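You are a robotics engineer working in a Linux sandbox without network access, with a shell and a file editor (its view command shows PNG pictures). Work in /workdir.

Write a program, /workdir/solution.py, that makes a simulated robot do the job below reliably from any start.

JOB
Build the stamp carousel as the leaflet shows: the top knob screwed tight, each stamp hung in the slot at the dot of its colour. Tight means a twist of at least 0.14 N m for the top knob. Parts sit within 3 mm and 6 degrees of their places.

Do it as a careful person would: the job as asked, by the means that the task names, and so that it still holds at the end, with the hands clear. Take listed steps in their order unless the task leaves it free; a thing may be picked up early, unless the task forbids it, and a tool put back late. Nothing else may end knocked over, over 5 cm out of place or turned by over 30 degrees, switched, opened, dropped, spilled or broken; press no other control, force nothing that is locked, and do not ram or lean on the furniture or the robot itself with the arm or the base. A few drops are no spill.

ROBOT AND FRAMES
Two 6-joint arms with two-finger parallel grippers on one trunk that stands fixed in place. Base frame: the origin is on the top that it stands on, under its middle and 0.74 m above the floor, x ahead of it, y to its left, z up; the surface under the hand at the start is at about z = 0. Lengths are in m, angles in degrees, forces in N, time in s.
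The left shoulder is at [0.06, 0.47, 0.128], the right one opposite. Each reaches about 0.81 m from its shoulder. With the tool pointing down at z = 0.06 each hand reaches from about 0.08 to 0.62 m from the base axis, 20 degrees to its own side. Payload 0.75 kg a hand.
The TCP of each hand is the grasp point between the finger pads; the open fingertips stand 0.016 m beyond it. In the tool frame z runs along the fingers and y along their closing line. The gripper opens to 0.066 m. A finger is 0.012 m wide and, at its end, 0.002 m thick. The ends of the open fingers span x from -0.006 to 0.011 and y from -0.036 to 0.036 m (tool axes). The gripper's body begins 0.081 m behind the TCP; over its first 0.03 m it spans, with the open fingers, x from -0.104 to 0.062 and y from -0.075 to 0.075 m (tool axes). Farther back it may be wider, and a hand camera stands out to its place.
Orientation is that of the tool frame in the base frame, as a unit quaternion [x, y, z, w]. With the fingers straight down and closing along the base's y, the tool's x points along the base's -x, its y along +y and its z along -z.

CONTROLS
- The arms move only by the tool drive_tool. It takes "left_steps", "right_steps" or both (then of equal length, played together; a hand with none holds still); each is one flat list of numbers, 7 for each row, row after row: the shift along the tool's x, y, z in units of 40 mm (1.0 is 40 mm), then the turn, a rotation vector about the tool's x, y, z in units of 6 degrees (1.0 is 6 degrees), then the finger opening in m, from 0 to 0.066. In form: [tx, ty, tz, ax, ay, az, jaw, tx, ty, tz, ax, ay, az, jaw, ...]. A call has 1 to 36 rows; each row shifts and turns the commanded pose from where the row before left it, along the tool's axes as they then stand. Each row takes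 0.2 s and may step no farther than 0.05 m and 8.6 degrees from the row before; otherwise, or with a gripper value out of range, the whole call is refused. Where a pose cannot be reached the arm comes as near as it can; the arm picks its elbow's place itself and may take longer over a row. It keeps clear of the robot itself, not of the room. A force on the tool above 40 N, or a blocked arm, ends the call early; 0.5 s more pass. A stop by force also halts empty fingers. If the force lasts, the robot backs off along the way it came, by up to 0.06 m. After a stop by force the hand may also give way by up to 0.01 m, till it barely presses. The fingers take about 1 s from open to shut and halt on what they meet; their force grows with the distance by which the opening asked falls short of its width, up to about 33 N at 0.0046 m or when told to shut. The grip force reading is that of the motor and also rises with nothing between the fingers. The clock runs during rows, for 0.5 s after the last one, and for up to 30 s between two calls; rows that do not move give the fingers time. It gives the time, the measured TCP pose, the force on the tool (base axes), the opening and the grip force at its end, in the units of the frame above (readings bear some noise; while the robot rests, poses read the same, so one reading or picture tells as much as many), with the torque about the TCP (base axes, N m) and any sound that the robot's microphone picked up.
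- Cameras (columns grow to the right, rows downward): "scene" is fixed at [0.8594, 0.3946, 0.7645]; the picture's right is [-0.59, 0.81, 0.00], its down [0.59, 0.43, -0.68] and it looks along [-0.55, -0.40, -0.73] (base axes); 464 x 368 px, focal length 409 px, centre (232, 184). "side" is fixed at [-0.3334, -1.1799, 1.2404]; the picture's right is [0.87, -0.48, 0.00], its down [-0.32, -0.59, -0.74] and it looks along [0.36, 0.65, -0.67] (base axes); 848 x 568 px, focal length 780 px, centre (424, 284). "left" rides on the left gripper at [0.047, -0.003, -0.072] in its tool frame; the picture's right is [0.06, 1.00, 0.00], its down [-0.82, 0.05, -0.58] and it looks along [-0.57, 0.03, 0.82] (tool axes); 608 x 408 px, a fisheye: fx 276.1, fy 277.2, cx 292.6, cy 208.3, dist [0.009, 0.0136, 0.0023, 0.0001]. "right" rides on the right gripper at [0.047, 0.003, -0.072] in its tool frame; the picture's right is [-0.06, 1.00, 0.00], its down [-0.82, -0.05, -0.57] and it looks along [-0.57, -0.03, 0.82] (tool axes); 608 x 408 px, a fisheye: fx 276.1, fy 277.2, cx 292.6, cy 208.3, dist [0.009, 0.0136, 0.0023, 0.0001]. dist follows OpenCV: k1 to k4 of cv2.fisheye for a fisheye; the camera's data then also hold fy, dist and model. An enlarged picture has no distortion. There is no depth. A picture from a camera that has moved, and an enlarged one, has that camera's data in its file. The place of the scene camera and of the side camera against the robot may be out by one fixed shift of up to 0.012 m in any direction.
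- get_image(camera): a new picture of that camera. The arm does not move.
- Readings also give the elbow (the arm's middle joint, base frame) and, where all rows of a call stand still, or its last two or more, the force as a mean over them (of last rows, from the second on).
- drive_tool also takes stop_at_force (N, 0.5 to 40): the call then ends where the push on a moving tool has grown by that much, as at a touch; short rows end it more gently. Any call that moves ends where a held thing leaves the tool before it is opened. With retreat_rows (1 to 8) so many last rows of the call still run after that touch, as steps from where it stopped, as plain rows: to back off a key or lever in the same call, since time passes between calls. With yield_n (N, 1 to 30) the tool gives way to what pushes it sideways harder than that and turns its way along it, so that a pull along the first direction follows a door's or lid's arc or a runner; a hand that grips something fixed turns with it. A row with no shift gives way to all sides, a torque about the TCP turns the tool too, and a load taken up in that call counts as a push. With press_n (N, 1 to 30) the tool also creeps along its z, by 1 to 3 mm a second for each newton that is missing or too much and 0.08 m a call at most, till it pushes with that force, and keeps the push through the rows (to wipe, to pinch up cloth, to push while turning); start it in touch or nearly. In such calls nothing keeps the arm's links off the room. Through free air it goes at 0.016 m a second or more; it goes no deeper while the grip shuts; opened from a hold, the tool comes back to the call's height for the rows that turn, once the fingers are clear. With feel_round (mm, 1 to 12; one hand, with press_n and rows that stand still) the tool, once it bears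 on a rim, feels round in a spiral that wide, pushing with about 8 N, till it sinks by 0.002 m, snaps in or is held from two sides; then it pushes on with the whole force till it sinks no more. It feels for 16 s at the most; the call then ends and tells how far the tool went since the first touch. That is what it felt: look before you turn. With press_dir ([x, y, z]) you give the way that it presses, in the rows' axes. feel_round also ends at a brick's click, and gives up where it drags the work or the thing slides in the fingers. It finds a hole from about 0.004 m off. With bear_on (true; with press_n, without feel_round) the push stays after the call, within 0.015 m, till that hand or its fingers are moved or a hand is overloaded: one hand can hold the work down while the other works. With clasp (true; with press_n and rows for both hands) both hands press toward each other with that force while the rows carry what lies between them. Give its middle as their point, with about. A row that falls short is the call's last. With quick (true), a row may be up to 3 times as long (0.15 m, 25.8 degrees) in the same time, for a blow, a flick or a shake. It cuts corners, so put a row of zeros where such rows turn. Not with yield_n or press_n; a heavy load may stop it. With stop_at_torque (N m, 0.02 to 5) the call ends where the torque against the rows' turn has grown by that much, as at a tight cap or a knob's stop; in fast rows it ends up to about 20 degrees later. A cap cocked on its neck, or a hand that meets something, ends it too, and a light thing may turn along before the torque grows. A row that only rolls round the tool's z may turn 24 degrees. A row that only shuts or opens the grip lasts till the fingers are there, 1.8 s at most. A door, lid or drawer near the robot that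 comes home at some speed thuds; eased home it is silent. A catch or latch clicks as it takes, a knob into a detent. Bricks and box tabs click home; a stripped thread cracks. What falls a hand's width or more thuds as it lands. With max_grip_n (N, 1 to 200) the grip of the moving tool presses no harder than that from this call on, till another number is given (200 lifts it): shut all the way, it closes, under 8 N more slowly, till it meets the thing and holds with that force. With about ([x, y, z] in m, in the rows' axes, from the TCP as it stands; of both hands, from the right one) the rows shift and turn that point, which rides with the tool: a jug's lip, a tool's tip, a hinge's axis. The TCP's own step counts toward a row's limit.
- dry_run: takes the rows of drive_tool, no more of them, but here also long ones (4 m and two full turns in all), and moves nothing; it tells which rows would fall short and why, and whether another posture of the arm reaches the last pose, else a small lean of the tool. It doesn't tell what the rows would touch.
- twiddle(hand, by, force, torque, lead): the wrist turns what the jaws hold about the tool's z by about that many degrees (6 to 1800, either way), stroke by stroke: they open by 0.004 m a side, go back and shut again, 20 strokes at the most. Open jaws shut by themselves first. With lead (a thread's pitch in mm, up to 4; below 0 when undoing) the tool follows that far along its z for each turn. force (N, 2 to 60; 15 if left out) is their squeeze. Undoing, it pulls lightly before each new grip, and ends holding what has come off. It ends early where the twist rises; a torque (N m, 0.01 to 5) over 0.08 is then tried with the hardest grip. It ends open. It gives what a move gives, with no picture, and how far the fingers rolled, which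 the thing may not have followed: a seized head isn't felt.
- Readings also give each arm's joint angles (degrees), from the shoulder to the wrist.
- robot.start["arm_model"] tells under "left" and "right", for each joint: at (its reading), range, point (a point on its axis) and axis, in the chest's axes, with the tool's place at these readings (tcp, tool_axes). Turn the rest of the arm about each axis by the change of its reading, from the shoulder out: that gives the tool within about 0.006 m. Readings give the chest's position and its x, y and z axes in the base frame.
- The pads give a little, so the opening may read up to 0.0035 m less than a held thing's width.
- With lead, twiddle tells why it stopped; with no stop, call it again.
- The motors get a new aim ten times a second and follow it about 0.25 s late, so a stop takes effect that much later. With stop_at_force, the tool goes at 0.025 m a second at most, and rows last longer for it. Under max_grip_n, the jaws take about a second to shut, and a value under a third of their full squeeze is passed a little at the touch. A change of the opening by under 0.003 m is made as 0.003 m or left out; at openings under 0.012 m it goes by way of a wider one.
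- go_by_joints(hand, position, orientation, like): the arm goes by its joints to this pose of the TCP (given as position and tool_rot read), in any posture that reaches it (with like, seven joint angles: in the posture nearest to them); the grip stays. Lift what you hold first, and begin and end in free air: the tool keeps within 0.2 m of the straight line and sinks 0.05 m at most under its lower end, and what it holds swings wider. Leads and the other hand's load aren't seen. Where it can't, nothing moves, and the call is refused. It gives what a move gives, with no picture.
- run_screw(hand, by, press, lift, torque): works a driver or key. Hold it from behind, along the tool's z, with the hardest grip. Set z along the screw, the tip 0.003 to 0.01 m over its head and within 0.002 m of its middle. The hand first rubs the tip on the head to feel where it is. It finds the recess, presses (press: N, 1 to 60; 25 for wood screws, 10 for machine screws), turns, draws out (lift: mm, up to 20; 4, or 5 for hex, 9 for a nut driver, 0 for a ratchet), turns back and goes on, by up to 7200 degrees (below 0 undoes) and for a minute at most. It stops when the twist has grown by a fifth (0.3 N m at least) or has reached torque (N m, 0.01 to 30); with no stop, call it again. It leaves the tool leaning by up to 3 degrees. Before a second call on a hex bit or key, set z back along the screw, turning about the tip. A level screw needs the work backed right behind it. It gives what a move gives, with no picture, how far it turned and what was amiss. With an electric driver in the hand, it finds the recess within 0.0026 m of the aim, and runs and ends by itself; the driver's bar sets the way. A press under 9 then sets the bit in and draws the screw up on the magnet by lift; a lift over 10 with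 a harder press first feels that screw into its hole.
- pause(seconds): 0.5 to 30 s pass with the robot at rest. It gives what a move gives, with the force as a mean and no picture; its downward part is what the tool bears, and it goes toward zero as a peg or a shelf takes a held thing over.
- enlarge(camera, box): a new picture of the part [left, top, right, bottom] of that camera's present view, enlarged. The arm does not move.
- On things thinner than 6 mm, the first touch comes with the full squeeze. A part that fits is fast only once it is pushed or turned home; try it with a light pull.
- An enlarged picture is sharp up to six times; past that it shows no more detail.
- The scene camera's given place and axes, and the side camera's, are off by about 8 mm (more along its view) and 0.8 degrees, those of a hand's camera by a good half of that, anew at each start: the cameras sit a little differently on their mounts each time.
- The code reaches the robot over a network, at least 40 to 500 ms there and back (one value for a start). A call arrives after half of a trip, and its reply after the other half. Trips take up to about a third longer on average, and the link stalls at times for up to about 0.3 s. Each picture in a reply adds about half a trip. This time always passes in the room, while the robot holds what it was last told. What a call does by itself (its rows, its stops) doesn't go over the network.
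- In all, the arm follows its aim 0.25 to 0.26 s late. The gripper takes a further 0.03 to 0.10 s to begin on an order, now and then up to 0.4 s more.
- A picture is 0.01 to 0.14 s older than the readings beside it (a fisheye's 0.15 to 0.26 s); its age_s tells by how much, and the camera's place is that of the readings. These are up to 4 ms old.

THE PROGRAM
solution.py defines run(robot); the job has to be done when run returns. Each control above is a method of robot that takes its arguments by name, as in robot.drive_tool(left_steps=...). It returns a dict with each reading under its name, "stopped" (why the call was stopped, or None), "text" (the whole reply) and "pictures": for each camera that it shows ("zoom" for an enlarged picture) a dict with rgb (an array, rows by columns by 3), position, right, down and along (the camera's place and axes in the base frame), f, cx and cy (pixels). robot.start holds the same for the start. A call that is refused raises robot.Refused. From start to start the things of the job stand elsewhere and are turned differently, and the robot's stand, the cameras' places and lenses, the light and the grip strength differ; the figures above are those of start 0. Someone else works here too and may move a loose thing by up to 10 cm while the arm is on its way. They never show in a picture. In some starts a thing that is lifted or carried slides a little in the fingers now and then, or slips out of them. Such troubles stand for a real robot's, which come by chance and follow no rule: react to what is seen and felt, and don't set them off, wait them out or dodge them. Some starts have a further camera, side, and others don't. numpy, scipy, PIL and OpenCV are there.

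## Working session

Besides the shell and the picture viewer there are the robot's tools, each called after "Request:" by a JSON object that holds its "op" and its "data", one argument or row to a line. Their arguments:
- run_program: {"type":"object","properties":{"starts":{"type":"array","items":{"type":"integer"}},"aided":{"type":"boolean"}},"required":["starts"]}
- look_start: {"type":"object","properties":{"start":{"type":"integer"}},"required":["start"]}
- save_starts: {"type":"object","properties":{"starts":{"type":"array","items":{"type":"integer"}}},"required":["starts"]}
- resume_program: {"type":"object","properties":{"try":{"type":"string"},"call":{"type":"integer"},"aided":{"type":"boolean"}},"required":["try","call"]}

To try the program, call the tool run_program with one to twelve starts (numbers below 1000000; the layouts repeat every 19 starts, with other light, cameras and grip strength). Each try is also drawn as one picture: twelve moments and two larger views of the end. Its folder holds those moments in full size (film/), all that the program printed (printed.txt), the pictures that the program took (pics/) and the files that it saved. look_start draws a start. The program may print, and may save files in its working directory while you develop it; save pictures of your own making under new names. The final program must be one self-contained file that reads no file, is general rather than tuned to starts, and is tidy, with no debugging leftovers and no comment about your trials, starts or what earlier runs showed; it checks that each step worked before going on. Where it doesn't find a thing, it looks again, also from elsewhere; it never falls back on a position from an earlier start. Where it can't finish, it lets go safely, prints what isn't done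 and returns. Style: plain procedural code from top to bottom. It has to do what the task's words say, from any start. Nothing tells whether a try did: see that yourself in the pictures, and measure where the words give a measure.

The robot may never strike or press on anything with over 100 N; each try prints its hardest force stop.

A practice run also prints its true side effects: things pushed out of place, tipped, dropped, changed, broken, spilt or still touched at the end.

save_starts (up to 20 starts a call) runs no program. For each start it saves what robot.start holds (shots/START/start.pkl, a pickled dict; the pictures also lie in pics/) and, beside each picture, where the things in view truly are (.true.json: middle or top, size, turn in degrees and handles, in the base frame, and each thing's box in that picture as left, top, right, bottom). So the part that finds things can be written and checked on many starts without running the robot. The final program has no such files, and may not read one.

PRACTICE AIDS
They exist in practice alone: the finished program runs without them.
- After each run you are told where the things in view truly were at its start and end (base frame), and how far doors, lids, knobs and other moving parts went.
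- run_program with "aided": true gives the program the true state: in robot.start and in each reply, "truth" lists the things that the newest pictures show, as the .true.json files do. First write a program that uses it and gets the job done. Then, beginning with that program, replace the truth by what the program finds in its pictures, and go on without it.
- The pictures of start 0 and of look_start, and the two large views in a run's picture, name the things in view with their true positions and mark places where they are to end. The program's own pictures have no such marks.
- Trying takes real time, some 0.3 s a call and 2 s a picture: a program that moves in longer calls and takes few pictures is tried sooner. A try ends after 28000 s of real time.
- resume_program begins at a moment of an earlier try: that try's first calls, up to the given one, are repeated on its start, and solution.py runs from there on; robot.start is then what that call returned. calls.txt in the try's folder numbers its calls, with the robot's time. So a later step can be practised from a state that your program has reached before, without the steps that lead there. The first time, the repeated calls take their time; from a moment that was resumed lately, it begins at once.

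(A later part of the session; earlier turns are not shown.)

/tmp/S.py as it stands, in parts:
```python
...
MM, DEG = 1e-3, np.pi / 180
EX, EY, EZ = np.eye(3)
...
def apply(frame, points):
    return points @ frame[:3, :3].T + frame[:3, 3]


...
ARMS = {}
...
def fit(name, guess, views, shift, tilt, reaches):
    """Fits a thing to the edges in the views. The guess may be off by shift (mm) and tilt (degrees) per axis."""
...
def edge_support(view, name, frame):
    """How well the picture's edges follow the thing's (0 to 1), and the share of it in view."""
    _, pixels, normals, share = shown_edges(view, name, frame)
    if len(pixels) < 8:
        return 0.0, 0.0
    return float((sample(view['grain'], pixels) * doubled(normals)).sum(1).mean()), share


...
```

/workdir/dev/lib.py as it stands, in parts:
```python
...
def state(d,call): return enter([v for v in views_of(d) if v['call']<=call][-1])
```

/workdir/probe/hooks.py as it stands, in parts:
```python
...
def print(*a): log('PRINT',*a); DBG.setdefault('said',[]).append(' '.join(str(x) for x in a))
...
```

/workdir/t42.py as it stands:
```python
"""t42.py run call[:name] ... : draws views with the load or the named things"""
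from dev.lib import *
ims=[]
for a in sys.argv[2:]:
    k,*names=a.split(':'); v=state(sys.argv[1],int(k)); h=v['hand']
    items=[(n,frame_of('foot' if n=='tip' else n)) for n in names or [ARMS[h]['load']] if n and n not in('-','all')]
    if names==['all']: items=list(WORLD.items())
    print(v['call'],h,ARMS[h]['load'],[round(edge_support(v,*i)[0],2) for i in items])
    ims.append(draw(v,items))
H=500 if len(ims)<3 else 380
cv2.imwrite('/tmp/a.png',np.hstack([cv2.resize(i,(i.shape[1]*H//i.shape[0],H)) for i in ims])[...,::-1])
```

```bash
cd /workdir; awk '/===== brown/,0' runs/032_start50/log.txt | cut -c1-200 | head -32; echo; awk '/===== brown/,0' runs/032_start37/log.txt | grep -v 'refine\|jaw' | cut -c1-170 | head -90
```

```text
263 ===== brown t=587
263  carry brown ('right', 'stamp') lean 0 from [302 -196 40] [-0.00 0.00 1.00] rest None
265   refine brown q 0.89 [-0.8 0.1 -1.0] [-0.1 0.1 -0.0]
266   slide r [303 -192 97] short [-0.5 -0.6 -1.4][-0.1 0.4 -0.0] [1 1 3] w40.3 g0
267   refine brown q 0.84 [0.2 0.4 0.4] [0.1 -0.0 0.0]
268   slide r [303 -192 82] short [0.1 -0.7 -0.2][0.2 -0.3 -0.2] [1 1 4] w40.3 g0
269   slide r [303 -192 74] short [-0.9 0.7 1.0][0.1 0.2 0.3] [1 1 3] w40.3 g0
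270   jaw 0 [1 -0 3] w22.3 g24
271   slide r [304 -193 97] short [-0.2 0.5 0.7][0.5 -0.3 -0.1] [1 1 -5] w22.3 g24
272   load brown [0.0 -0.1 -0.4][-1.2 -0.0 -0.0] True sup 0.83
274   load brown [-0.0 -0.1 -0.1][0.1 -0.1 0.0] True sup 0.86
275   carousel [-1.3 0.2 0.1] tilt[-0.0 -0.3] yaw 0.0 sup 0.76
276   slide r [264 -143 123] short [1.1 0.6 -0.1][0.0 -0.1 0.0] [-4 -6 -1] w22.3 g24
277   slide r [266 -119 124] short [-0.1 1.0 -0.6][-0.0 -0.0 0.1] [-3 -7 -3] w22.3 g23
279   load brown [-19.9 -0.1 -4.2][0.2 -23.3 0.3] True sup 0.72
280   carousel [1.5 -0.4 0.7] tilt[-0.2 -0.2] yaw -2.7 sup 0.70
281   slide r [353 -113 123] short [1.0 -1.1 -1.3][-0.1 0.0 -0.1] [-5 -6 -1] w22.3 g24
281 PRINT Trying again: the brown stamp cannot be hung in this grip
281 PRINT Trying again: there is no free way for the right hand
281 PRINT Trying again: there is no free way for the right hand
281 PRINT Trying again: there is no free way for the right hand
281 ===== white t=624
281 PRINT Trying again: there is no free way for the right hand
281 PRINT Trying again: there is no free way for the right hand
281 PRINT Trying again: there is no free way for the right hand
281 PRINT Trying again: there is no free way for the right hand
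281 ===== purple t=624
281 PRINT Trying again: there is no free way for the right hand
281 PRINT Trying again: there is no free way for the right hand
281 PRINT Trying again: there is no free way for the right hand
281 PRINT Trying again: there is no free way for the right hand
281 ===== blue t=624

334 ===== brown t=679
334  carry brown ('right', 'stamp') lean 0 from [393 -143 40] [-0.00 0.00 1.00] rest None
337   slide r [395 -140 97] short [-0.8 -1.1 -2.0][0.0 0.2 -0.1] [1 -0 4] w39.9 g0
339   slide r [395 -140 81] short [-0.3 -0.8 -1.9][-0.1 0.2 -0.1] [0 0 4] w39.9 g0
340   slide r [395 -140 73] short [1.0 -1.2 -0.2][-0.2 -0.2 -0.3] [1 1 3] w39.9 g0
341   slide r [395 -140 73] short [-0.2 0.0 -0.2][-0.0 0.1 0.0] [1 2 4] w39.9 g0
343   slide r [396 -140 98] short [0.6 1.0 4.6][0.6 -0.5 0.4] [1 0 -5] w22.1 g26
344   load brown [-0.1 -0.3 -0.7][-0.7 -0.1 -0.0] True sup 0.80
346   load brown [-0.0 -0.0 -0.0][0.0 -0.0 0.0] True sup 0.83
347   carousel [-0.1 -0.3 -0.6] tilt[-0.1 0.1] yaw 0.0 sup 0.67
348   slide r [221 -124 126] short [0.3 1.9 0.4][0.1 -0.1 0.0] [-3 -6 -2] w22.1 g28
349   slide r [223 -101 125] short [0.1 1.8 -0.0][0.0 0.0 -0.4] [-3 -7 -2] w22.1 g27
351   load brown [0.0 0.0 -0.2][-0.0 -0.0 -0.0] True sup 0.54
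352   carousel [1.6 0.6 0.4] tilt[-0.0 0.1] yaw -3.3 sup 0.73
353   slide r [311 -99 126] short [0.9 -1.2 1.6][-0.0 -0.2 -0.3] [5 7 -1] w22.1 g27
355   load brown [-0.1 0.0 0.2][0.0 0.0 0.0] True sup 0.81
356   carousel [-0.6 0.6 -0.6] tilt[0.0 -0.0] yaw 1.7 sup 0.69
357   slide r [242 -123 125] short [-0.3 1.2 0.9][0.1 0.0 0.1] [-3 -8 -1] w22.1 g27
358   slide r [239 -99 125] short [-0.1 1.0 -0.4][0.2 -0.1 0.1] [-4 -8 -2] w22.1 g27
360   load brown [0.1 -0.0 -0.2][0.0 -0.0 -0.0] True sup 0.56
361   carousel [0.7 -0.7 0.6] tilt[0.1 0.2] yaw -1.8 sup 0.69
362   slide r [323 -77 125] short [0.4 0.3 -0.7][-0.0 0.1 -0.1] [-6 -8 -2] w22.1 g27
364   load brown [-0.1 -0.0 0.2][0.1 -0.0 0.0] True sup 0.84
365   carousel [-0.8 0.8 -0.6] tilt[-0.1 -0.1] yaw 0.5 sup 0.78
366   slide r [196 -116 125] short [1.1 0.6 -0.1][0.3 -0.1 -0.1] [-3 -7 -3] w22.1 g27
367   slide r [206 -94 125] short [1.2 0.2 -0.7][0.1 -0.0 -0.2] [-3 -8 -1] w22.1 g27
369   load brown [0.0 -0.0 -0.1][-0.0 -0.0 -0.0] True sup 0.49
370   carousel [0.5 -1.2 0.3] tilt[0.2 0.4] yaw -3.1 sup 0.71
371   slide r [251 -93 123] short [-0.4 0.5 -0.5][0.0 -0.2 -0.1] [-2 -5 -1] w22.1 g28
372   load brown [-22.8 -0.5 -4.3][-0.9 -24.6 -1.0] True sup 0.58
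373   carousel [0.3 0.1 0.3] tilt[0.1 0.3] yaw 0.5 sup 0.72
374   slide r [249 -90 115] short [-4.4 2.3 -2.8][-0.4 0.1 0.7] [-3 -10 -1] w22.1 g26
376   slide r [242 -71 173] short [-0.3 0.4 -0.3][-0.2 -0.1 -0.1] [-4 -11 -4] w40.1 g0
377   carousel [-0.4 0.2 0.9] tilt[0.0 0.3] yaw 1.1 sup 0.84
378   noted brown False [15.6 1.1 -0.1] sup 0.77
378 PRINT The brown is not in its place yet.
393   carousel [-0.7 0.6 0.1] tilt[0.0 -0.1] yaw 0.1 sup 0.77
393   noted brown False [17.4 1.1 -0.1] sup 0.82
393   review True missing []
396   slide r [263 -109 142] short [1.1 -0.1 -1.0][0.0 -0.3 -0.2] [0 0 4] w39.9 g0
398   slide r [265 -110 125] short [0.9 0.1 0.4][0.2 -0.0 -0.0] [5 8 1] w39.9 g0
399   slide r [265 -109 117] short [-0.4 0.4 -0.8][0.1 0.1 0.4] [0 1 4] w39.9 g0
401   slide r [265 -109 124] short [0.4 1.7 1.6][0.3 -0.2 -0.1] [-0 1 -6] w22.1 g27
402   load brown [-0.3 0.0 0.2][-0.6 -0.4 -0.0] True sup 0.69
403   carousel [0.1 -0.8 0.0] tilt[-0.1 0.1] yaw -0.1 sup 0.81
404   slide r [256 -92 124] short [0.6 1.8 -0.5][0.1 -0.2 -0.1] [-4 -8 -2] w22.1 g27
405   load brown [0.0 -0.0 -0.1][0.0 -0.0 0.0] True sup 0.50
406   carousel [0.1 -0.0 0.4] tilt[0.1 0.4] yaw -0.6 sup 0.84
407   slide r [255 -92 118] short [-2.3 1.7 -2.8][-0.2 0.3 -0.1] [2 -2 7] w22.1 g27
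409   slide r [264 -98 181] short [3.2 -0.2 1.8][0.3 -0.3 -0.1] [0 1 -5] w40.1 g0
410   carousel [-0.5 0.1 0.6] tilt[0.1 0.2] yaw -0.1 sup 0.84
411   noted brown False [2.8 1.6 -0.6] sup 0.93
411 PRINT The brown is not in its place yet.
428   carousel [0.4 0.9 -0.9] tilt[0.0 0.1] yaw 0.0 sup 0.66
428   noted brown False [3.9 1.0 -0.3] sup 0.78
428   review True missing []
431   slide r [257 -95 140] short [1.0 -0.6 -0.1][-0.2 -0.1 -0.0] [0 -1 4] w39.9 g0
433   slide r [257 -95 125] short [0.4 -0.3 -0.4][-0.2 0.0 -0.0] [0 2 4] w39.9 g0
434   slide r [257 -95 117] short [-0.6 0.4 2.4][0.4 0.0 0.1] [-1 -1 1] w39.9 g0
435   slide r [257 -95 117] short [-0.4 0.6 1.5][0.3 0.1 0.1] [5 9 -1] w39.9 g0
436   slide r [257 -95 117] short [0.2 1.3 0.2][0.4 -0.1 0.2] [0 0 -5] w39.9 g0
438   slide r [257 -96 123] short [0.9 1.5 0.6][0.2 -0.2 -0.0] [1 1 -6] w22.1 g27
439   load brown [0.2 0.0 0.0][0.0 0.2 -0.0] True sup 0.57
440   carousel [0.1 -0.5 0.1] tilt[0.2 0.0] yaw 0.2 sup 0.78
441   slide r [254 -93 124] short [1.0 1.6 -1.2][0.2 -0.1 0.1] [-5 -8 -2] w22.1 g27
442   load brown [-0.0 -0.0 0.1][0.0 0.0 0.0] True sup 0.53
443   carousel [-0.2 -0.2 0.2] tilt[0.2 0.0] yaw -0.3 sup 0.80
444   slide r [254 -94 118] short [-0.2 -0.1 -1.2][-0.2 0.1 -0.0] [1 0 3] w22.1 g26
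446   slide r [254 -93 179] short [0.6 1.9 0.1][0.0 0.2 -0.2] [0 1 -5] w39.9 g0
447   carousel [0.1 -0.3 0.7] tilt[0.1 0.2] yaw -0.1 sup 0.82
448   noted brown True [-0.2 0.2 -0.7] sup 0.89
448 ===== white t=890
448  carry white ('right', 'stamp') lean 0 from [313 -201 40] [-0.00 0.00 1.00] rest None
451   slide r [315 -198 98] short [-0.1 -0.8 0.4][-0.2 0.2 0.1] [1 -0 4] w39.9 g0
453   slide r [315 -198 82] short [0.4 -0.2 1.6][0.2 -0.1 -0.2] [-2 -3 0] w39.9 g0
454   slide r [315 -198 74] short [-0.4 -1.0 -1.0][-0.1 0.2 -0.0] [1 1 4] w39.9 g0
456   slide r [315 -197 100] short [-0.5 0.8 0.6][0.5 -0.2 -0.1] [1 2 -5] w22.1 g27
457   load white [-0.3 0.3 -0.0][1.4 0.2 -0.0] True sup 0.77
459   load white [0.0 0.1 -0.2][-0.1 -0.1 -0.0] True sup 0.83
460   carousel [0.3 1.3 -0.9] tilt[0.0 -0.1] yaw 0.0 sup 0.74
461   slide r [197 -116 127] short [1.9 1.3 0.0][0.1 -0.3 0.0] [-3 -8 -1] w22.1 g26
462   slide r [207 -94 127] short [0.8 0.1 -0.6][0.2 -0.3 -0.2] [-3 -7 -2] w22.1 g26
464   load white [-21.9 -0.0 -5.6][0.0 -23.7 -0.0] True sup 0.64
465   carousel [0.6 -2.1 0.3] tilt[0.0 0.6] yaw -1.7 sup 0.70
466   slide r [252 -89 121] short [0.0 0.8 -0.1][-0.2 0.1 -0.2] [-4 -10 -3] w22.1 g27
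467   load white [-0.6 0.1 -0.6][-0.0 -3.4 -0.1] True sup 0.78
468   carousel [-0.2 0.2 0.6] tilt[0.1 0.4] yaw -44.6 sup 0.79
469   slide r [204 -85 114] short [-39.5 14.1 -6.7][-0.9 2.7 6.8] [14 1 12] w22.1 g27
471   slide r [229 -73 174] short [0.3 0.2 -1.4][0.1 -0.1 0.0] [-4 -12 -4] w40.1 g0
472   carousel [-1.2 0.4 1.4] tilt[0.1 0.1] yaw 39.2 sup 0.87
```

```bash
cd /workdir
for s in 36 44 37 38; do echo == $s; grep -B7 -A3 'is not where it was' runs/032_start$s/log.txt | grep -v 'jaw' | cut -c1-170 | head -$((s==38?22:11)); done
```

```text
== 36
295   slide r [236 -44 180] short [0.3 -2.3 0.6][-0.2 0.1 -0.1] [5 13 2] w45.6 g0
296   slide r [236 -44 180] short [0.3 0.9 1.4][0.3 -0.2 -0.0] [3 7 -1] w45.6 g0
297   slide r [236 -44 180] short [-0.3 -0.2 -1.7][-0.2 0.0 0.2] [-0 0 -4] w45.6 g0
299   roll 280 q6 139 tz 0.03 [2 3 -1] w27.7 g21
301   roll -280 q6 -140 tz 0.00 [-2 -2 -4] w45.6 g0
302 PRINT Trying again: the knob is not where it was
318   carousel [-6.8 -3.6 0.4] tilt[0.0 -0.1] yaw 30.6 sup 0.80
318   noted knob False [-0.0 -0.2 4.5] sup 0.44
318   review True missing []
== 44
274   knob [243.7 -43.1 161.3] sup 0.62 [([0.244, -0.047, 0.172], 0, 85.0)] [([0.244, -0.047, 0.083], 0, -130.0)]
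275   slide r [244 -43 181] short [-0.3 -0.9 0.4][-0.2 0.1 -0.1] [6 12 3] w45.6 g0
276   slide r [244 -43 181] short [0.2 0.5 0.4][-0.0 -0.0 -0.1] [4 12 1] w45.6 g0
278   roll 280 q6 139 tz 0.04 [3 7 1] w27.2 g33
280   roll -280 q6 -139 tz 0.00 [2 6 0] w46.0 g0
281 PRINT Trying again: the knob is not where it was
297   carousel [2.6 -5.1 -0.1] tilt[-0.0 -0.2] yaw -49.0 sup 0.81
297   noted knob False [0.0 -0.3 5.6] sup 0.64
297   review True missing []
== 37
46   slide r [359 11 174] short [0.8 1.9 15.7][1.8 -1.3 -0.2] [-11 -16 -16] w7.8 g27
47   slide r [226 -38 175] short [-17.1 5.3 7.2][1.0 0.5 1.4] [10 14 -3] w8.4 g26
48   slide r [226 -38 159] short [-18.7 5.1 -9.1][-1.1 1.2 1.8] [8 8 8] w8.0 g27
50   slide r [217 -51 222] short [-0.9 0.6 3.5][0.3 -0.4 -0.4] [0 1 -4] w23.9 g0
51   carousel None sup -0.01
51 PRINT Trying again: the carousel is not where it was
66   carousel None sup 0.03
66   carousel [48.4 50.2 -0.2] tilt[0.0 0.0] yaw 0.0 sup 0.80
66   noted column False None sup 0.00
--
502   slide r [425 -479 24] short [-1.6 -0.5 -1.4][0.1 -0.2 0.1] [-1 0 6] w7.8 g27
== 38
117   carousel [0.4 -1.4 0.6] tilt[0.0 -0.0] yaw -0.0 sup 0.76
118   noted bearing True [0.0 0.0 0.3] sup 0.73
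118 ===== plate t=251
118  carry plate ('left', 'plate') lean -15 from [319 227 20] [-0.00 -0.00 1.00] rest None
120   refine plate q 0.81 [0.7 0.2 0.0] [0.2 0.2 0.0]
121   slide l [316 230 59] short [-1.7 1.7 -1.8][0.4 0.4 -0.2] [1 0 4] w42.0 g0
122   refine plate q -0.02 [-0.5 -1.5 -0.2] [-0.5 -0.3 -0.0]
122 PRINT Trying again: the plate is not where it was
137   carousel [-0.7 0.6 -0.7] tilt[0.1 -0.1] yaw -0.0 sup 0.97
137   noted plate False None sup 0.06
137   review True missing []
--
325   roll 5 q6 -136 tz 0.19 [1 3 1] w26.4 g33
326   roll 5 q6 -131 tz 0.24 [1 1 -0] w26.4 g33
327   roll 5 q6 -127 tz 0.25 [3 4 -0] w26.4 g33
328   roll 5 q6 -122 tz 0.29 [2 4 -0] w26.4 g32
330   slide r [244 -52 233] short [1.3 0.7 -1.0][-0.0 -0.3 -0.0] [-4 -10 -6] w46.2 g0
331   carousel None sup 0.27
331 PRINT Trying again: the carousel is not where it was
347   carousel [0.2 1.1 -0.0] tilt[-0.2 -0.1] yaw -22.5 sup 0.85
347   review True missing []
347 ===== brown t=732
```

```bash
cd /workdir && for s in 36 37 38 44 50 53; do echo == $s; grep '=====' runs/032_start$s/log.txt | head -7 | awk '{printf "%s %s %s; ",$1,$3,$4}'; echo; grep 'roll 5' runs/032_start$s/log.txt | awk '{printf "%s ",$7} END {print $NF}';  grep '  knob ' runs/032_start$s/log.txt | tail -1 | cut -c1-150; grep -c '  knob ' runs/032_start$s/log.txt;  grep SOUND runs/032_start$s/log.txt; done
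```

```text
== 36
37 column t=81; 94 bearing t=202; 122 plate t=253; 167 collar t=327; 217 dish t=401; 258 knob t=470; 377 brown t=733; 
0.27 0.32 g21
369   knob [228.5 -51.7 155.1] sup 0.62 [([0.225, -0.049, 0.166], 0, -179.0)] [([0.225, -0.049, 0.083], 0, -91.0)]
9
== 37
38 column t=80; 109 bearing t=259; 136 plate t=301; 166 collar t=355; 214 dish t=434; 248 knob t=494; 334 brown t=679; 
0.20 0.25 0.24 0.28 0.09 0.46 g27
323   knob [231.5 -37.1 154.5] sup 0.65 [([0.239, -0.036, 0.166], 0, -4.0)] [([0.239, -0.036, 0.083], 0, -138.0)]
9
== 38
38 column t=83; 82 bearing t=191; 118 plate t=251; 169 collar t=372; 205 dish t=430; 233 knob t=476; 347 brown t=732; 
0.19 0.24 0.25 0.29 g32
323   knob [244.7 -51.9 154.8] sup 0.60 [([0.252, -0.05, 0.166], 0, 56.0)] [([0.252, -0.05, 0.083], 0, -110.0)]
9
== 44
38 column t=96; 82 bearing t=221; 112 plate t=285; 141 collar t=353; 185 dish t=457; 214 knob t=517; 344 brown t=885; 
0.24 0.26 0.23 0.38 g33
336   knob [243.5 -48.8 155.1] sup 0.61 [([0.244, -0.052, 0.166], 0, 101.0)] [([0.244, -0.052, 0.083], 0, -150.0)]
8
== 50
38 column t=90; 65 bearing t=169; 92 plate t=215; 118 collar t=265; 149 dish t=324; 181 knob t=389; 263 brown t=587; 
0.24 0.24 0.30 g24
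254   knob [271.1 -57.3 155.4] sup 0.67 [([0.268, -0.054, 0.166], 0, -37.0)] [([0.268, -0.054, 0.083], 0, -114.0)]
9
== 53
38 column t=95; 78 bearing t=208; 109 plate t=269; 138 collar t=333; 169 dish t=397; 199 knob t=473; 294 brown t=704; 
0.29 g33
285   knob [225.1 -46.4 155.4] sup 0.60 [([0.231, -0.046, 0.166], 0, 111.0)] [([0.231, -0.046, 0.083], 0, 177.0)]
9
```

```bash
cd /workdir && for s in 36 37 38 44 50 53; do echo == $s; awk '/===== column/,/carry column/' runs/032_start$s/log.txt | grep -A7 'jaw 0' | grep -v '^--' | cut -c1-130; done
```

```text
== 36
45   jaw 0 [1 2 0] w7.6 g21
46   slide r [271 -39 174] short [1.9 2.7 5.6][0.9 -0.6 0.0] [-5 -12 -16] w7.8 g21
47   slide r [238 -37 174] short [0.5 -0.2 16.6][2.1 -0.8 -0.0] [8 16 -9] w7.8 g20
48   slide r [238 -37 158] short [-0.2 0.9 0.5][0.4 -0.3 0.0] [5 10 2] w7.8 g21
49   jaw 24 [5 11 1] w23.8 g0
50   slide r [239 -37 217] short [-0.2 1.6 1.9][0.2 -0.2 -0.0] [-5 -10 -4] w23.8 g0
51   carousel [1.3 0.9 -0.5] tilt[0.1 0.2] yaw -0.0 sup 0.72
51  carry column ('left', 'column') lean -28 from [303 296 38] [-0.00 -0.00 1.00] rest None
== 37
45   jaw 0 [-2 -2 2] w7.8 g27
46   slide r [359 11 174] short [0.8 1.9 15.7][1.8 -1.3 -0.2] [-11 -16 -16] w7.8 g27
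47   slide r [226 -38 175] short [-17.1 5.3 7.2][1.0 0.5 1.4] [10 14 -3] w8.4 g26
48   slide r [226 -38 159] short [-18.7 5.1 -9.1][-1.1 1.2 1.8] [8 8 8] w8.0 g27
49   jaw 24 [1 4 2] w23.9 g0
50   slide r [217 -51 222] short [-0.9 0.6 3.5][0.3 -0.4 -0.4] [0 1 -4] w23.9 g0
51   carousel None sup -0.01
51 PRINT Trying again: the carousel is not where it was
73   jaw 0 [2 -1 5] w7.8 g27
74   slide l [296 6 174] short [1.4 -3.5 8.7][-1.1 -0.7 -0.1] [-5 9 -16] w7.8 g27
75   slide l [226 -41 175] short [-4.2 -5.9 15.0][-2.2 -0.4 -0.3] [-3 14 -13] w7.8 g27
76   slide l [226 -41 159] short [-6.3 -4.2 -0.8][-0.3 0.1 -0.5] [4 -6 7] w7.8 g27
77   jaw 24 [1 -3 0] w23.9 g0
78   slide l [219 -26 218] short [0.4 0.2 5.4][-0.5 -0.3 0.1] [2 -3 -4] w23.7 g0
79   carousel [-0.3 2.6 0.3] tilt[0.2 -0.0] yaw 0.0 sup 0.67
79  carry column ('left', 'column') lean -28 from [373 342 38] [-0.00 0.00 1.00] rest None
== 38
45   jaw 0 [2 2 3] w7.6 g33
46   slide r [359 -40 174] short [3.0 4.7 11.8][1.6 -0.7 -0.1] [-7 -10 -17] w7.6 g33
47   slide r [236 -38 175] short [-6.8 4.5 15.6][2.4 -0.2 0.4] [8 14 -8] w7.6 g33
48   slide r [236 -38 159] short [-9.7 4.6 0.6][0.5 0.3 0.9] [7 6 3] w7.6 g33
49   jaw 24 [3 4 -0] w23.8 g0
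50   slide r [231 -53 216] short [-0.8 1.1 3.1][0.6 -0.5 0.1] [1 -0 -6] w23.6 g0
51   carousel [-0.5 1.0 -0.5] tilt[-0.1 0.1] yaw -0.0 sup 0.76
51  carry column ('left', 'column') lean -28 from [412 336 38] [-0.00 -0.00 1.00] rest None
== 44
45   jaw 0 [6 9 2] w7.6 g33
46   slide r [317 -33 172] short [1.6 2.5 9.3][1.1 -0.7 -0.1] [-8 -14 -16] w7.6 g33
47   slide r [237 -37 173] short [-5.2 3.2 14.6][1.8 -0.3 0.5] [9 16 -8] w7.6 g33
48   slide r [237 -37 157] short [-9.0 2.5 0.1][-0.2 0.5 1.0] [8 13 2] w7.6 g33
49   jaw 24 [5 10 1] w24.0 g1
50   slide r [239 -37 217] short [1.7 0.1 -0.6][0.1 0.1 -0.1] [-3 -8 -4] w23.6 g0
51   carousel [-0.9 -0.3 -0.2] tilt[-0.1 0.1] yaw 0.0 sup 0.73
51  carry column ('left', 'column') lean -28 from [338 309 38] [-0.00 -0.01 1.00] rest None
== 50
== 53
45   jaw 0 [1 -1 6] w7.8 g33
46   slide l [361 8 173] short [2.0 -3.8 8.4][-1.3 -0.7 -0.0] [-6 10 -16] w7.8 g33
47   slide l [226 -43 173] short [4.3 -0.4 13.7][-1.8 -0.5 0.3] [-2 7 -12] w7.8 g34
48   slide l [226 -43 157] short [0.8 -2.3 -0.3][-0.8 -0.1 0.1] [2 -7 6] w7.8 g33
49   jaw 24 [1 -4 -1] w23.8 g0
50   slide l [218 -29 214] short [0.4 0.8 2.8][-0.3 -0.4 0.1] [1 -8 -0] w23.8 g0
51   carousel [0.3 -2.1 -0.1] tilt[0.1 0.1] yaw 0.0 sup 0.78
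51  carry column ('left', 'column') lean -28 from [403 386 39] [-0.00 0.00 1.00] rest None
```

```bash
cd /workdir && python t42.py 032_start37 346 351 352:plate:brown 448:brown && cat > t52.py <<'E'
from dev.lib import *
for c in (346,351,360,369,372,402,405,439,442,464):
    v=state('032_start37',c); a=ARMS['right']; v=dict(v,camera=a['mount'])
    f=fit('head',a['held'],[v],(2,0.7,2),0.3,(3,2,1.2,0.7,0.5))
    print(c,(apply(f,EZ*.05)-apply(a['held'],EZ*.05))/MM,'%.2f %.2f'%edge_support(v,'head',f))
E
python t52.py
```

```text
346 right brown [0.83]
351 right brown [0.54]
352 right brown [0.26, 0.45]
448 right None [0.43]
346 [-0.01  0.03  0.  ] 0.89 0.48
351 [ 0.05 -0.05 -0.13] 0.94 0.48
360 [ 0.06 -0.   -0.18] 0.93 0.48
369 [ 0.05 -0.07 -0.11] 0.89 0.48
372 [-0.05  0.    0.1 ] 0.88 0.48
402 [-0.04 -0.47  0.4 ] 0.90 0.48
405 [-0.02 -0.02  0.08] 0.86 0.50
439 [ 0.05  0.04 -0.04] 0.89 0.48
442 [-0.03 -0.    0.05] 0.89 0.48
464 [ 0.02 -0.02 -0.  ] 0.95 0.50
```

View /tmp/a.png

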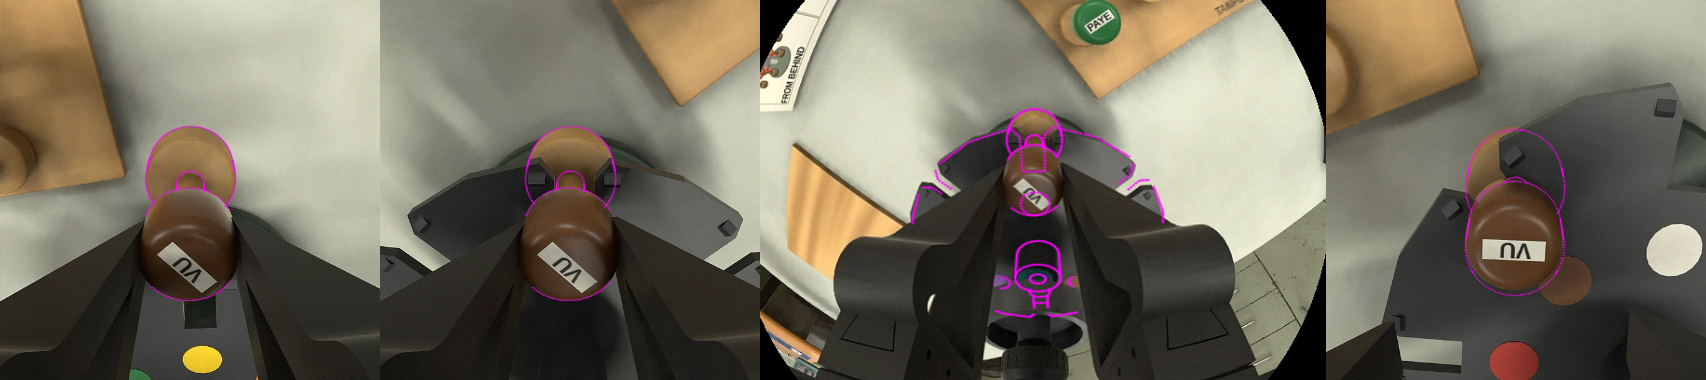

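```bash
cd /workdir && wc src/*.py && cat src/a_base.py src/b_arm.py
```

```text
   58   241  1806 src/a_base.py
  174   944  7250 src/b_arm.py
  159  1145  8323 src/c_shapes.py
  228  1380 11201 src/d_vision.py
  187  1239  9311 src/e_find.py
  113   684  5685 src/f_calib.py
  172  1118  8134 src/g_room.py
   92   491  3886 src/h_survey.py
  124   729  5329 src/i_carousel.py
  170  1449  9668 src/j_plan.py
  138   707  5432 src/k_handle.py
  286  1631 12952 src/l_steps.py
   71   344  2917 src/m_run.py
 1972 12102 91894 total
"""Builds the stamp carousel. Lengths are in m, angles in rad, poses are 4 x 4 matrices."""
import cv2
import numpy as np
from scipy.optimize import linear_sum_assignment
from scipy.spatial.transform import Rotation

MM, DEG = 1e-3, np.pi / 180
EX, EY, EZ = np.eye(3)
SIDE = {'left': 1.0, 'right': -1.0}


class Trouble(Exception):
    """A step did not work."""


# ---------------------------------------------------------------- poses

def unit(v):
    return v / (np.linalg.norm(v, axis=-1, keepdims=True) + 1e-12)


def pose(position=(0, 0, 0), rotation=np.eye(3)):
    result = np.eye(4)
    result[:3, :3], result[:3, 3] = rotation, position
    return result


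def turn(rotvec):
    return pose(rotation=cv2.Rodrigues(np.asarray(rotvec, float))[0])


def inverse(frame):
    return pose(-frame[:3, 3] @ frame[:3, :3], frame[:3, :3].T)


def apply(frame, points):
    return points @ frame[:3, :3].T + frame[:3, 3]


def nudge(frame, step):
    """The frame shifted by step[:3] and turned about its origin by step[3:], in the outer axes."""
    return pose(frame[:3, 3] + step[:3], turn(step[3:])[:3, :3] @ frame[:3, :3])


def difference(start, end):
    """The step that nudges start to end."""
    rotation = end[:3, :3] @ start[:3, :3].T
    axis = (rotation[(2, 0, 1), (1, 2, 0)] - rotation[(1, 2, 0), (2, 0, 1)]) / 2
    sine, cosine = np.linalg.norm(axis), (np.trace(rotation) - 1) / 2
    rotvec = axis * np.arctan2(sine, cosine) / (sine + 1e-15) if cosine > 0 else cv2.Rodrigues(rotation)[0].ravel()
    return np.concatenate([end[:3, 3] - start[:3, 3], rotvec])


def pointing_down(position, yaw, pitch=0.0):
    """A tool pose with the fingers down and the camera facing along yaw; pitch makes it look steeper."""
    return pose(position) @ turn(EZ * yaw) @ turn(EY * (np.pi + pitch))


# ---------------------------------------------------------------- arms

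UPPER_ARM, FOREARM, WRIST_TO_TCP = np.array([0.0595, 0.0, 0.3]), 0.3, 0.1998
JOINT_LOW = np.array([-170, -98, 10, -110, 10, -170]) * DEG
JOINT_HIGH = np.array([170, 66, 168, 110, 122, 170]) * DEG
FRICTION_LAG = np.array([0.12, 0.6, 0.35, 0.17, 0.28, 0.08]) * DEG
OPEN = 0.066
ARMS = {}


def shoulder(hand):
    return np.array([0.06, 0.47 * SIDE[hand], 0.128])


def other_hand(hand):
    return 'left' if hand == 'right' else 'right'


def links(hand, q):
    """Frames of the upper arm, the forearm and the tool of an ideal arm."""
    s = SIDE[hand]
    upper = pose(shoulder(hand)) @ turn(-s * q[0] * EZ) @ turn(q[1] * EY)
    fore = upper @ pose(UPPER_ARM) @ turn((q[2] - np.pi / 2) * EY)
    wrist = fore @ pose(FOREARM * EX) @ turn(-s * q[3] * EX) @ turn(q[4] * EY) @ turn(-s * q[5] * EX)
    return upper, fore, wrist @ pose(WRIST_TO_TCP * EX) @ turn(np.pi / 2 * EY)


def ideal_joints(hand, tool):
    """Joint angles of an ideal arm for a tool pose, or None if it is too far away."""
    s = SIDE[hand]
    x, y, z = tool[:3, 3] - WRIST_TO_TCP * tool[:3, 2] - shoulder(hand)
    reach, upper = np.sqrt(x * x + y * y + z * z), np.linalg.norm(UPPER_ARM)
    if not 0.05 < reach < upper + FOREARM:
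        return None
    at_shoulder = np.arccos((upper ** 2 + reach ** 2 - FOREARM ** 2) / (2 * upper * reach))
    at_elbow = np.arccos((upper ** 2 + FOREARM ** 2 - reach ** 2) / (2 * upper * FOREARM))
    crook, heading = np.arctan2(UPPER_ARM[0], UPPER_ARM[2]), np.arctan2(y, x)
    lift = np.arctan2(np.hypot(x, y), z) - at_shoulder - crook
    bend = np.pi - at_elbow + crook
    m = (turn((np.pi / 2 - lift - bend) * EY) @ turn(-heading * EZ) @ tool @ turn(-np.pi / 2 * EY))
    return np.array([-s * heading, lift, bend, -s * np.arctan2(m[1, 0], -m[2, 0]),
                     np.arccos(np.clip(m[0, 0], -1, 1)), -s * np.arctan2(m[0, 1], m[0, 2])])


def stand(errors):
    return nudge(np.eye(4), errors[6:12])


def true_tool(hand, q, errors=None):
    """Where the tool is at these readings; errors are six joint offsets and the stand's misplacement."""
    errors = ARMS[hand]['errors'] if errors is None else errors
    return stand(errors) @ links(hand, q + errors[:6])[2]


def joints_for(hand, tool):
    """The readings at which the tool truly has this pose, or None if it is out of reach."""
    errors = ARMS[hand]['errors']
    q = ideal_joints(hand, inverse(stand(errors)) @ tool)
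    if q is None or np.any(q - errors[:6] < JOINT_LOW) or np.any(q - errors[:6] > JOINT_HIGH):
        return None
    return q - errors[:6]


def tool_now(hand):
    return true_tool(hand, ARMS[hand]['q'])


def read_tool(reply, hand):
    return pose(reply[hand + '_position'], Rotation.from_quat(reply[hand + '_tool_rot']).as_matrix())


def take_readings(reply, hand):
    """Notes the opening and the joint angles, which are read both directly and by way of the tool's pose."""
    coarse = np.delete(reply[hand + '_joint angles'], 2) * DEG
    fine = ideal_joints(hand, read_tool(reply, hand))
    agree = fine is not None and np.abs(fine - coarse).max() < 0.4 * DEG
    ARMS[hand].update(q=0.35 * fine + 0.65 * coarse if agree else coarse, width=reply[hand + '_gripper_width'])


def send(robot, hand, aims, **options):
    """Drives the commanded pose through the aims, a row each."""
    arm, rows = ARMS[hand], []
    for aim in aims:
        step = difference(np.eye(4), inverse(arm['aim']) @ aim)
        parts = int(max(np.linalg.norm(step[:3]) / 0.045, np.linalg.norm(step[3:]) / (8 * DEG))) + 1
        for k in range(1, parts + 1):
            row = difference(np.eye(4), inverse(nudge(np.eye(4), step * (k - 1) / parts))
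                             @ nudge(np.eye(4), step * k / parts))
            rows.append([*(row[:3] / 0.04), *(row[3:] / (6 * DEG)), arm['jaw']])
        arm['aim'] = aim
    for first in range(0, len(rows), 36):
        reply = robot.drive_tool(**{hand + '_steps': np.ravel(rows[first:first + 36]).tolist()}, **options)
        take_readings(reply, hand)
        if reply['stopped']:
            break
    return reply


def sag(hand, q):
    """How far the joints give way to gravity."""
    reach = np.linalg.norm((apply(links(hand, q)[2], -0.15 * EZ) - shoulder(hand))[:2])
    return ARMS[hand]['bias'] + np.array([0, 2.05 * reach, 0.45, 0, 0, 0]) * DEG


def follow(robot, hand, path, learn=True, **options):
    """Runs through joint angles, leading each joint by its sag and its friction."""
    arm, aims = ARMS[hand], []
    before = arm['q']
    for q in path:
        turning = np.abs(q - before) > 0.03 * DEG
        arm['order'] = np.where(turning, q - sag(hand, q) + np.sign(q - before) * FRICTION_LAG, arm['order'])
        before = np.where(turning, q, before)
        aims.append(links(hand, arm['order'])[2])
    reply = send(robot, hand, aims + aims[-1:], **options)
    if learn and not reply['stopped']:
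        arm['bias'] = arm['bias'] + 0.4 * (arm['q'] - path[-1])
    return reply


def eased(count):
    """Fractions of a way that start and end gently."""
    return (1 - np.cos(np.pi * np.arange(1, count + 1) / count)) / 2


def row_count(start, end, stride):
    step = difference(start, end)
    return 2 + int(1.5 * max(np.linalg.norm(step[:3]) / stride, np.linalg.norm(step[3:]) / (8 * DEG)))


def straight_path(hand, start, end, stride=0.03):
    """Joint angles along a straight line between two tool poses, or None if part of it is out of reach."""
    step = difference(start, end)
    path = [joints_for(hand, nudge(start, step * f)) for f in eased(row_count(start, end, stride))]
    if any(q is None for q in path) or np.abs(np.diff(path, axis=0)).max() > 60 * DEG:
        return None
    return path


def swing_path(hand, q_start, q_end):
    count = max(row_count(true_tool(hand, q_start), true_tool(hand, q_end), 0.04),
                int(np.abs(q_end - q_start).max() / (7 * DEG)))
    return [q_start + f * (q_end - q_start) for f in eased(count)]


def aim_is_lost(hand):
    """A call that stops early leaves the commanded pose at the measured one."""
    arm = ARMS[hand]
    arm.update(order=arm['q'], aim=links(hand, arm['q'])[2])


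def synchronise(robot, hand):
    """Makes the commanded pose a known one, right where the arm is."""
    arm = ARMS[hand]
    arm['order'] = arm['q'] - sag(hand, arm['q'])
    arm['aim'] = links(hand, arm['order'])[2]
    take_readings(robot.go_by_joints(
        hand=hand, position=arm['aim'][:3, 3].tolist(),
        orientation=Rotation.from_matrix(arm['aim'][:3, :3]).as_quat().tolist(),
        like=np.insert(arm['order'] / DEG, 2, 0.0).tolist()), hand)


def set_up_arm(robot, hand):
    tool, picture = read_tool(robot.start, hand), robot.start['pictures'][hand]
    mount = inverse(tool) @ given_camera(picture)
    ARMS[hand] = dict(errors=np.zeros(12), bias=np.zeros(6), aim=tool, jaw=OPEN, load=None, way_out=[], busy=False,
                      lens=lens_of(picture), given_mount=mount, mount=mount)
    take_readings(robot.start, hand)


def given_camera(picture):
    axes = np.column_stack([picture['right'], picture['down'], picture['along']])
    return pose(picture['position'], Rotation.from_matrix(axes).as_matrix())
```

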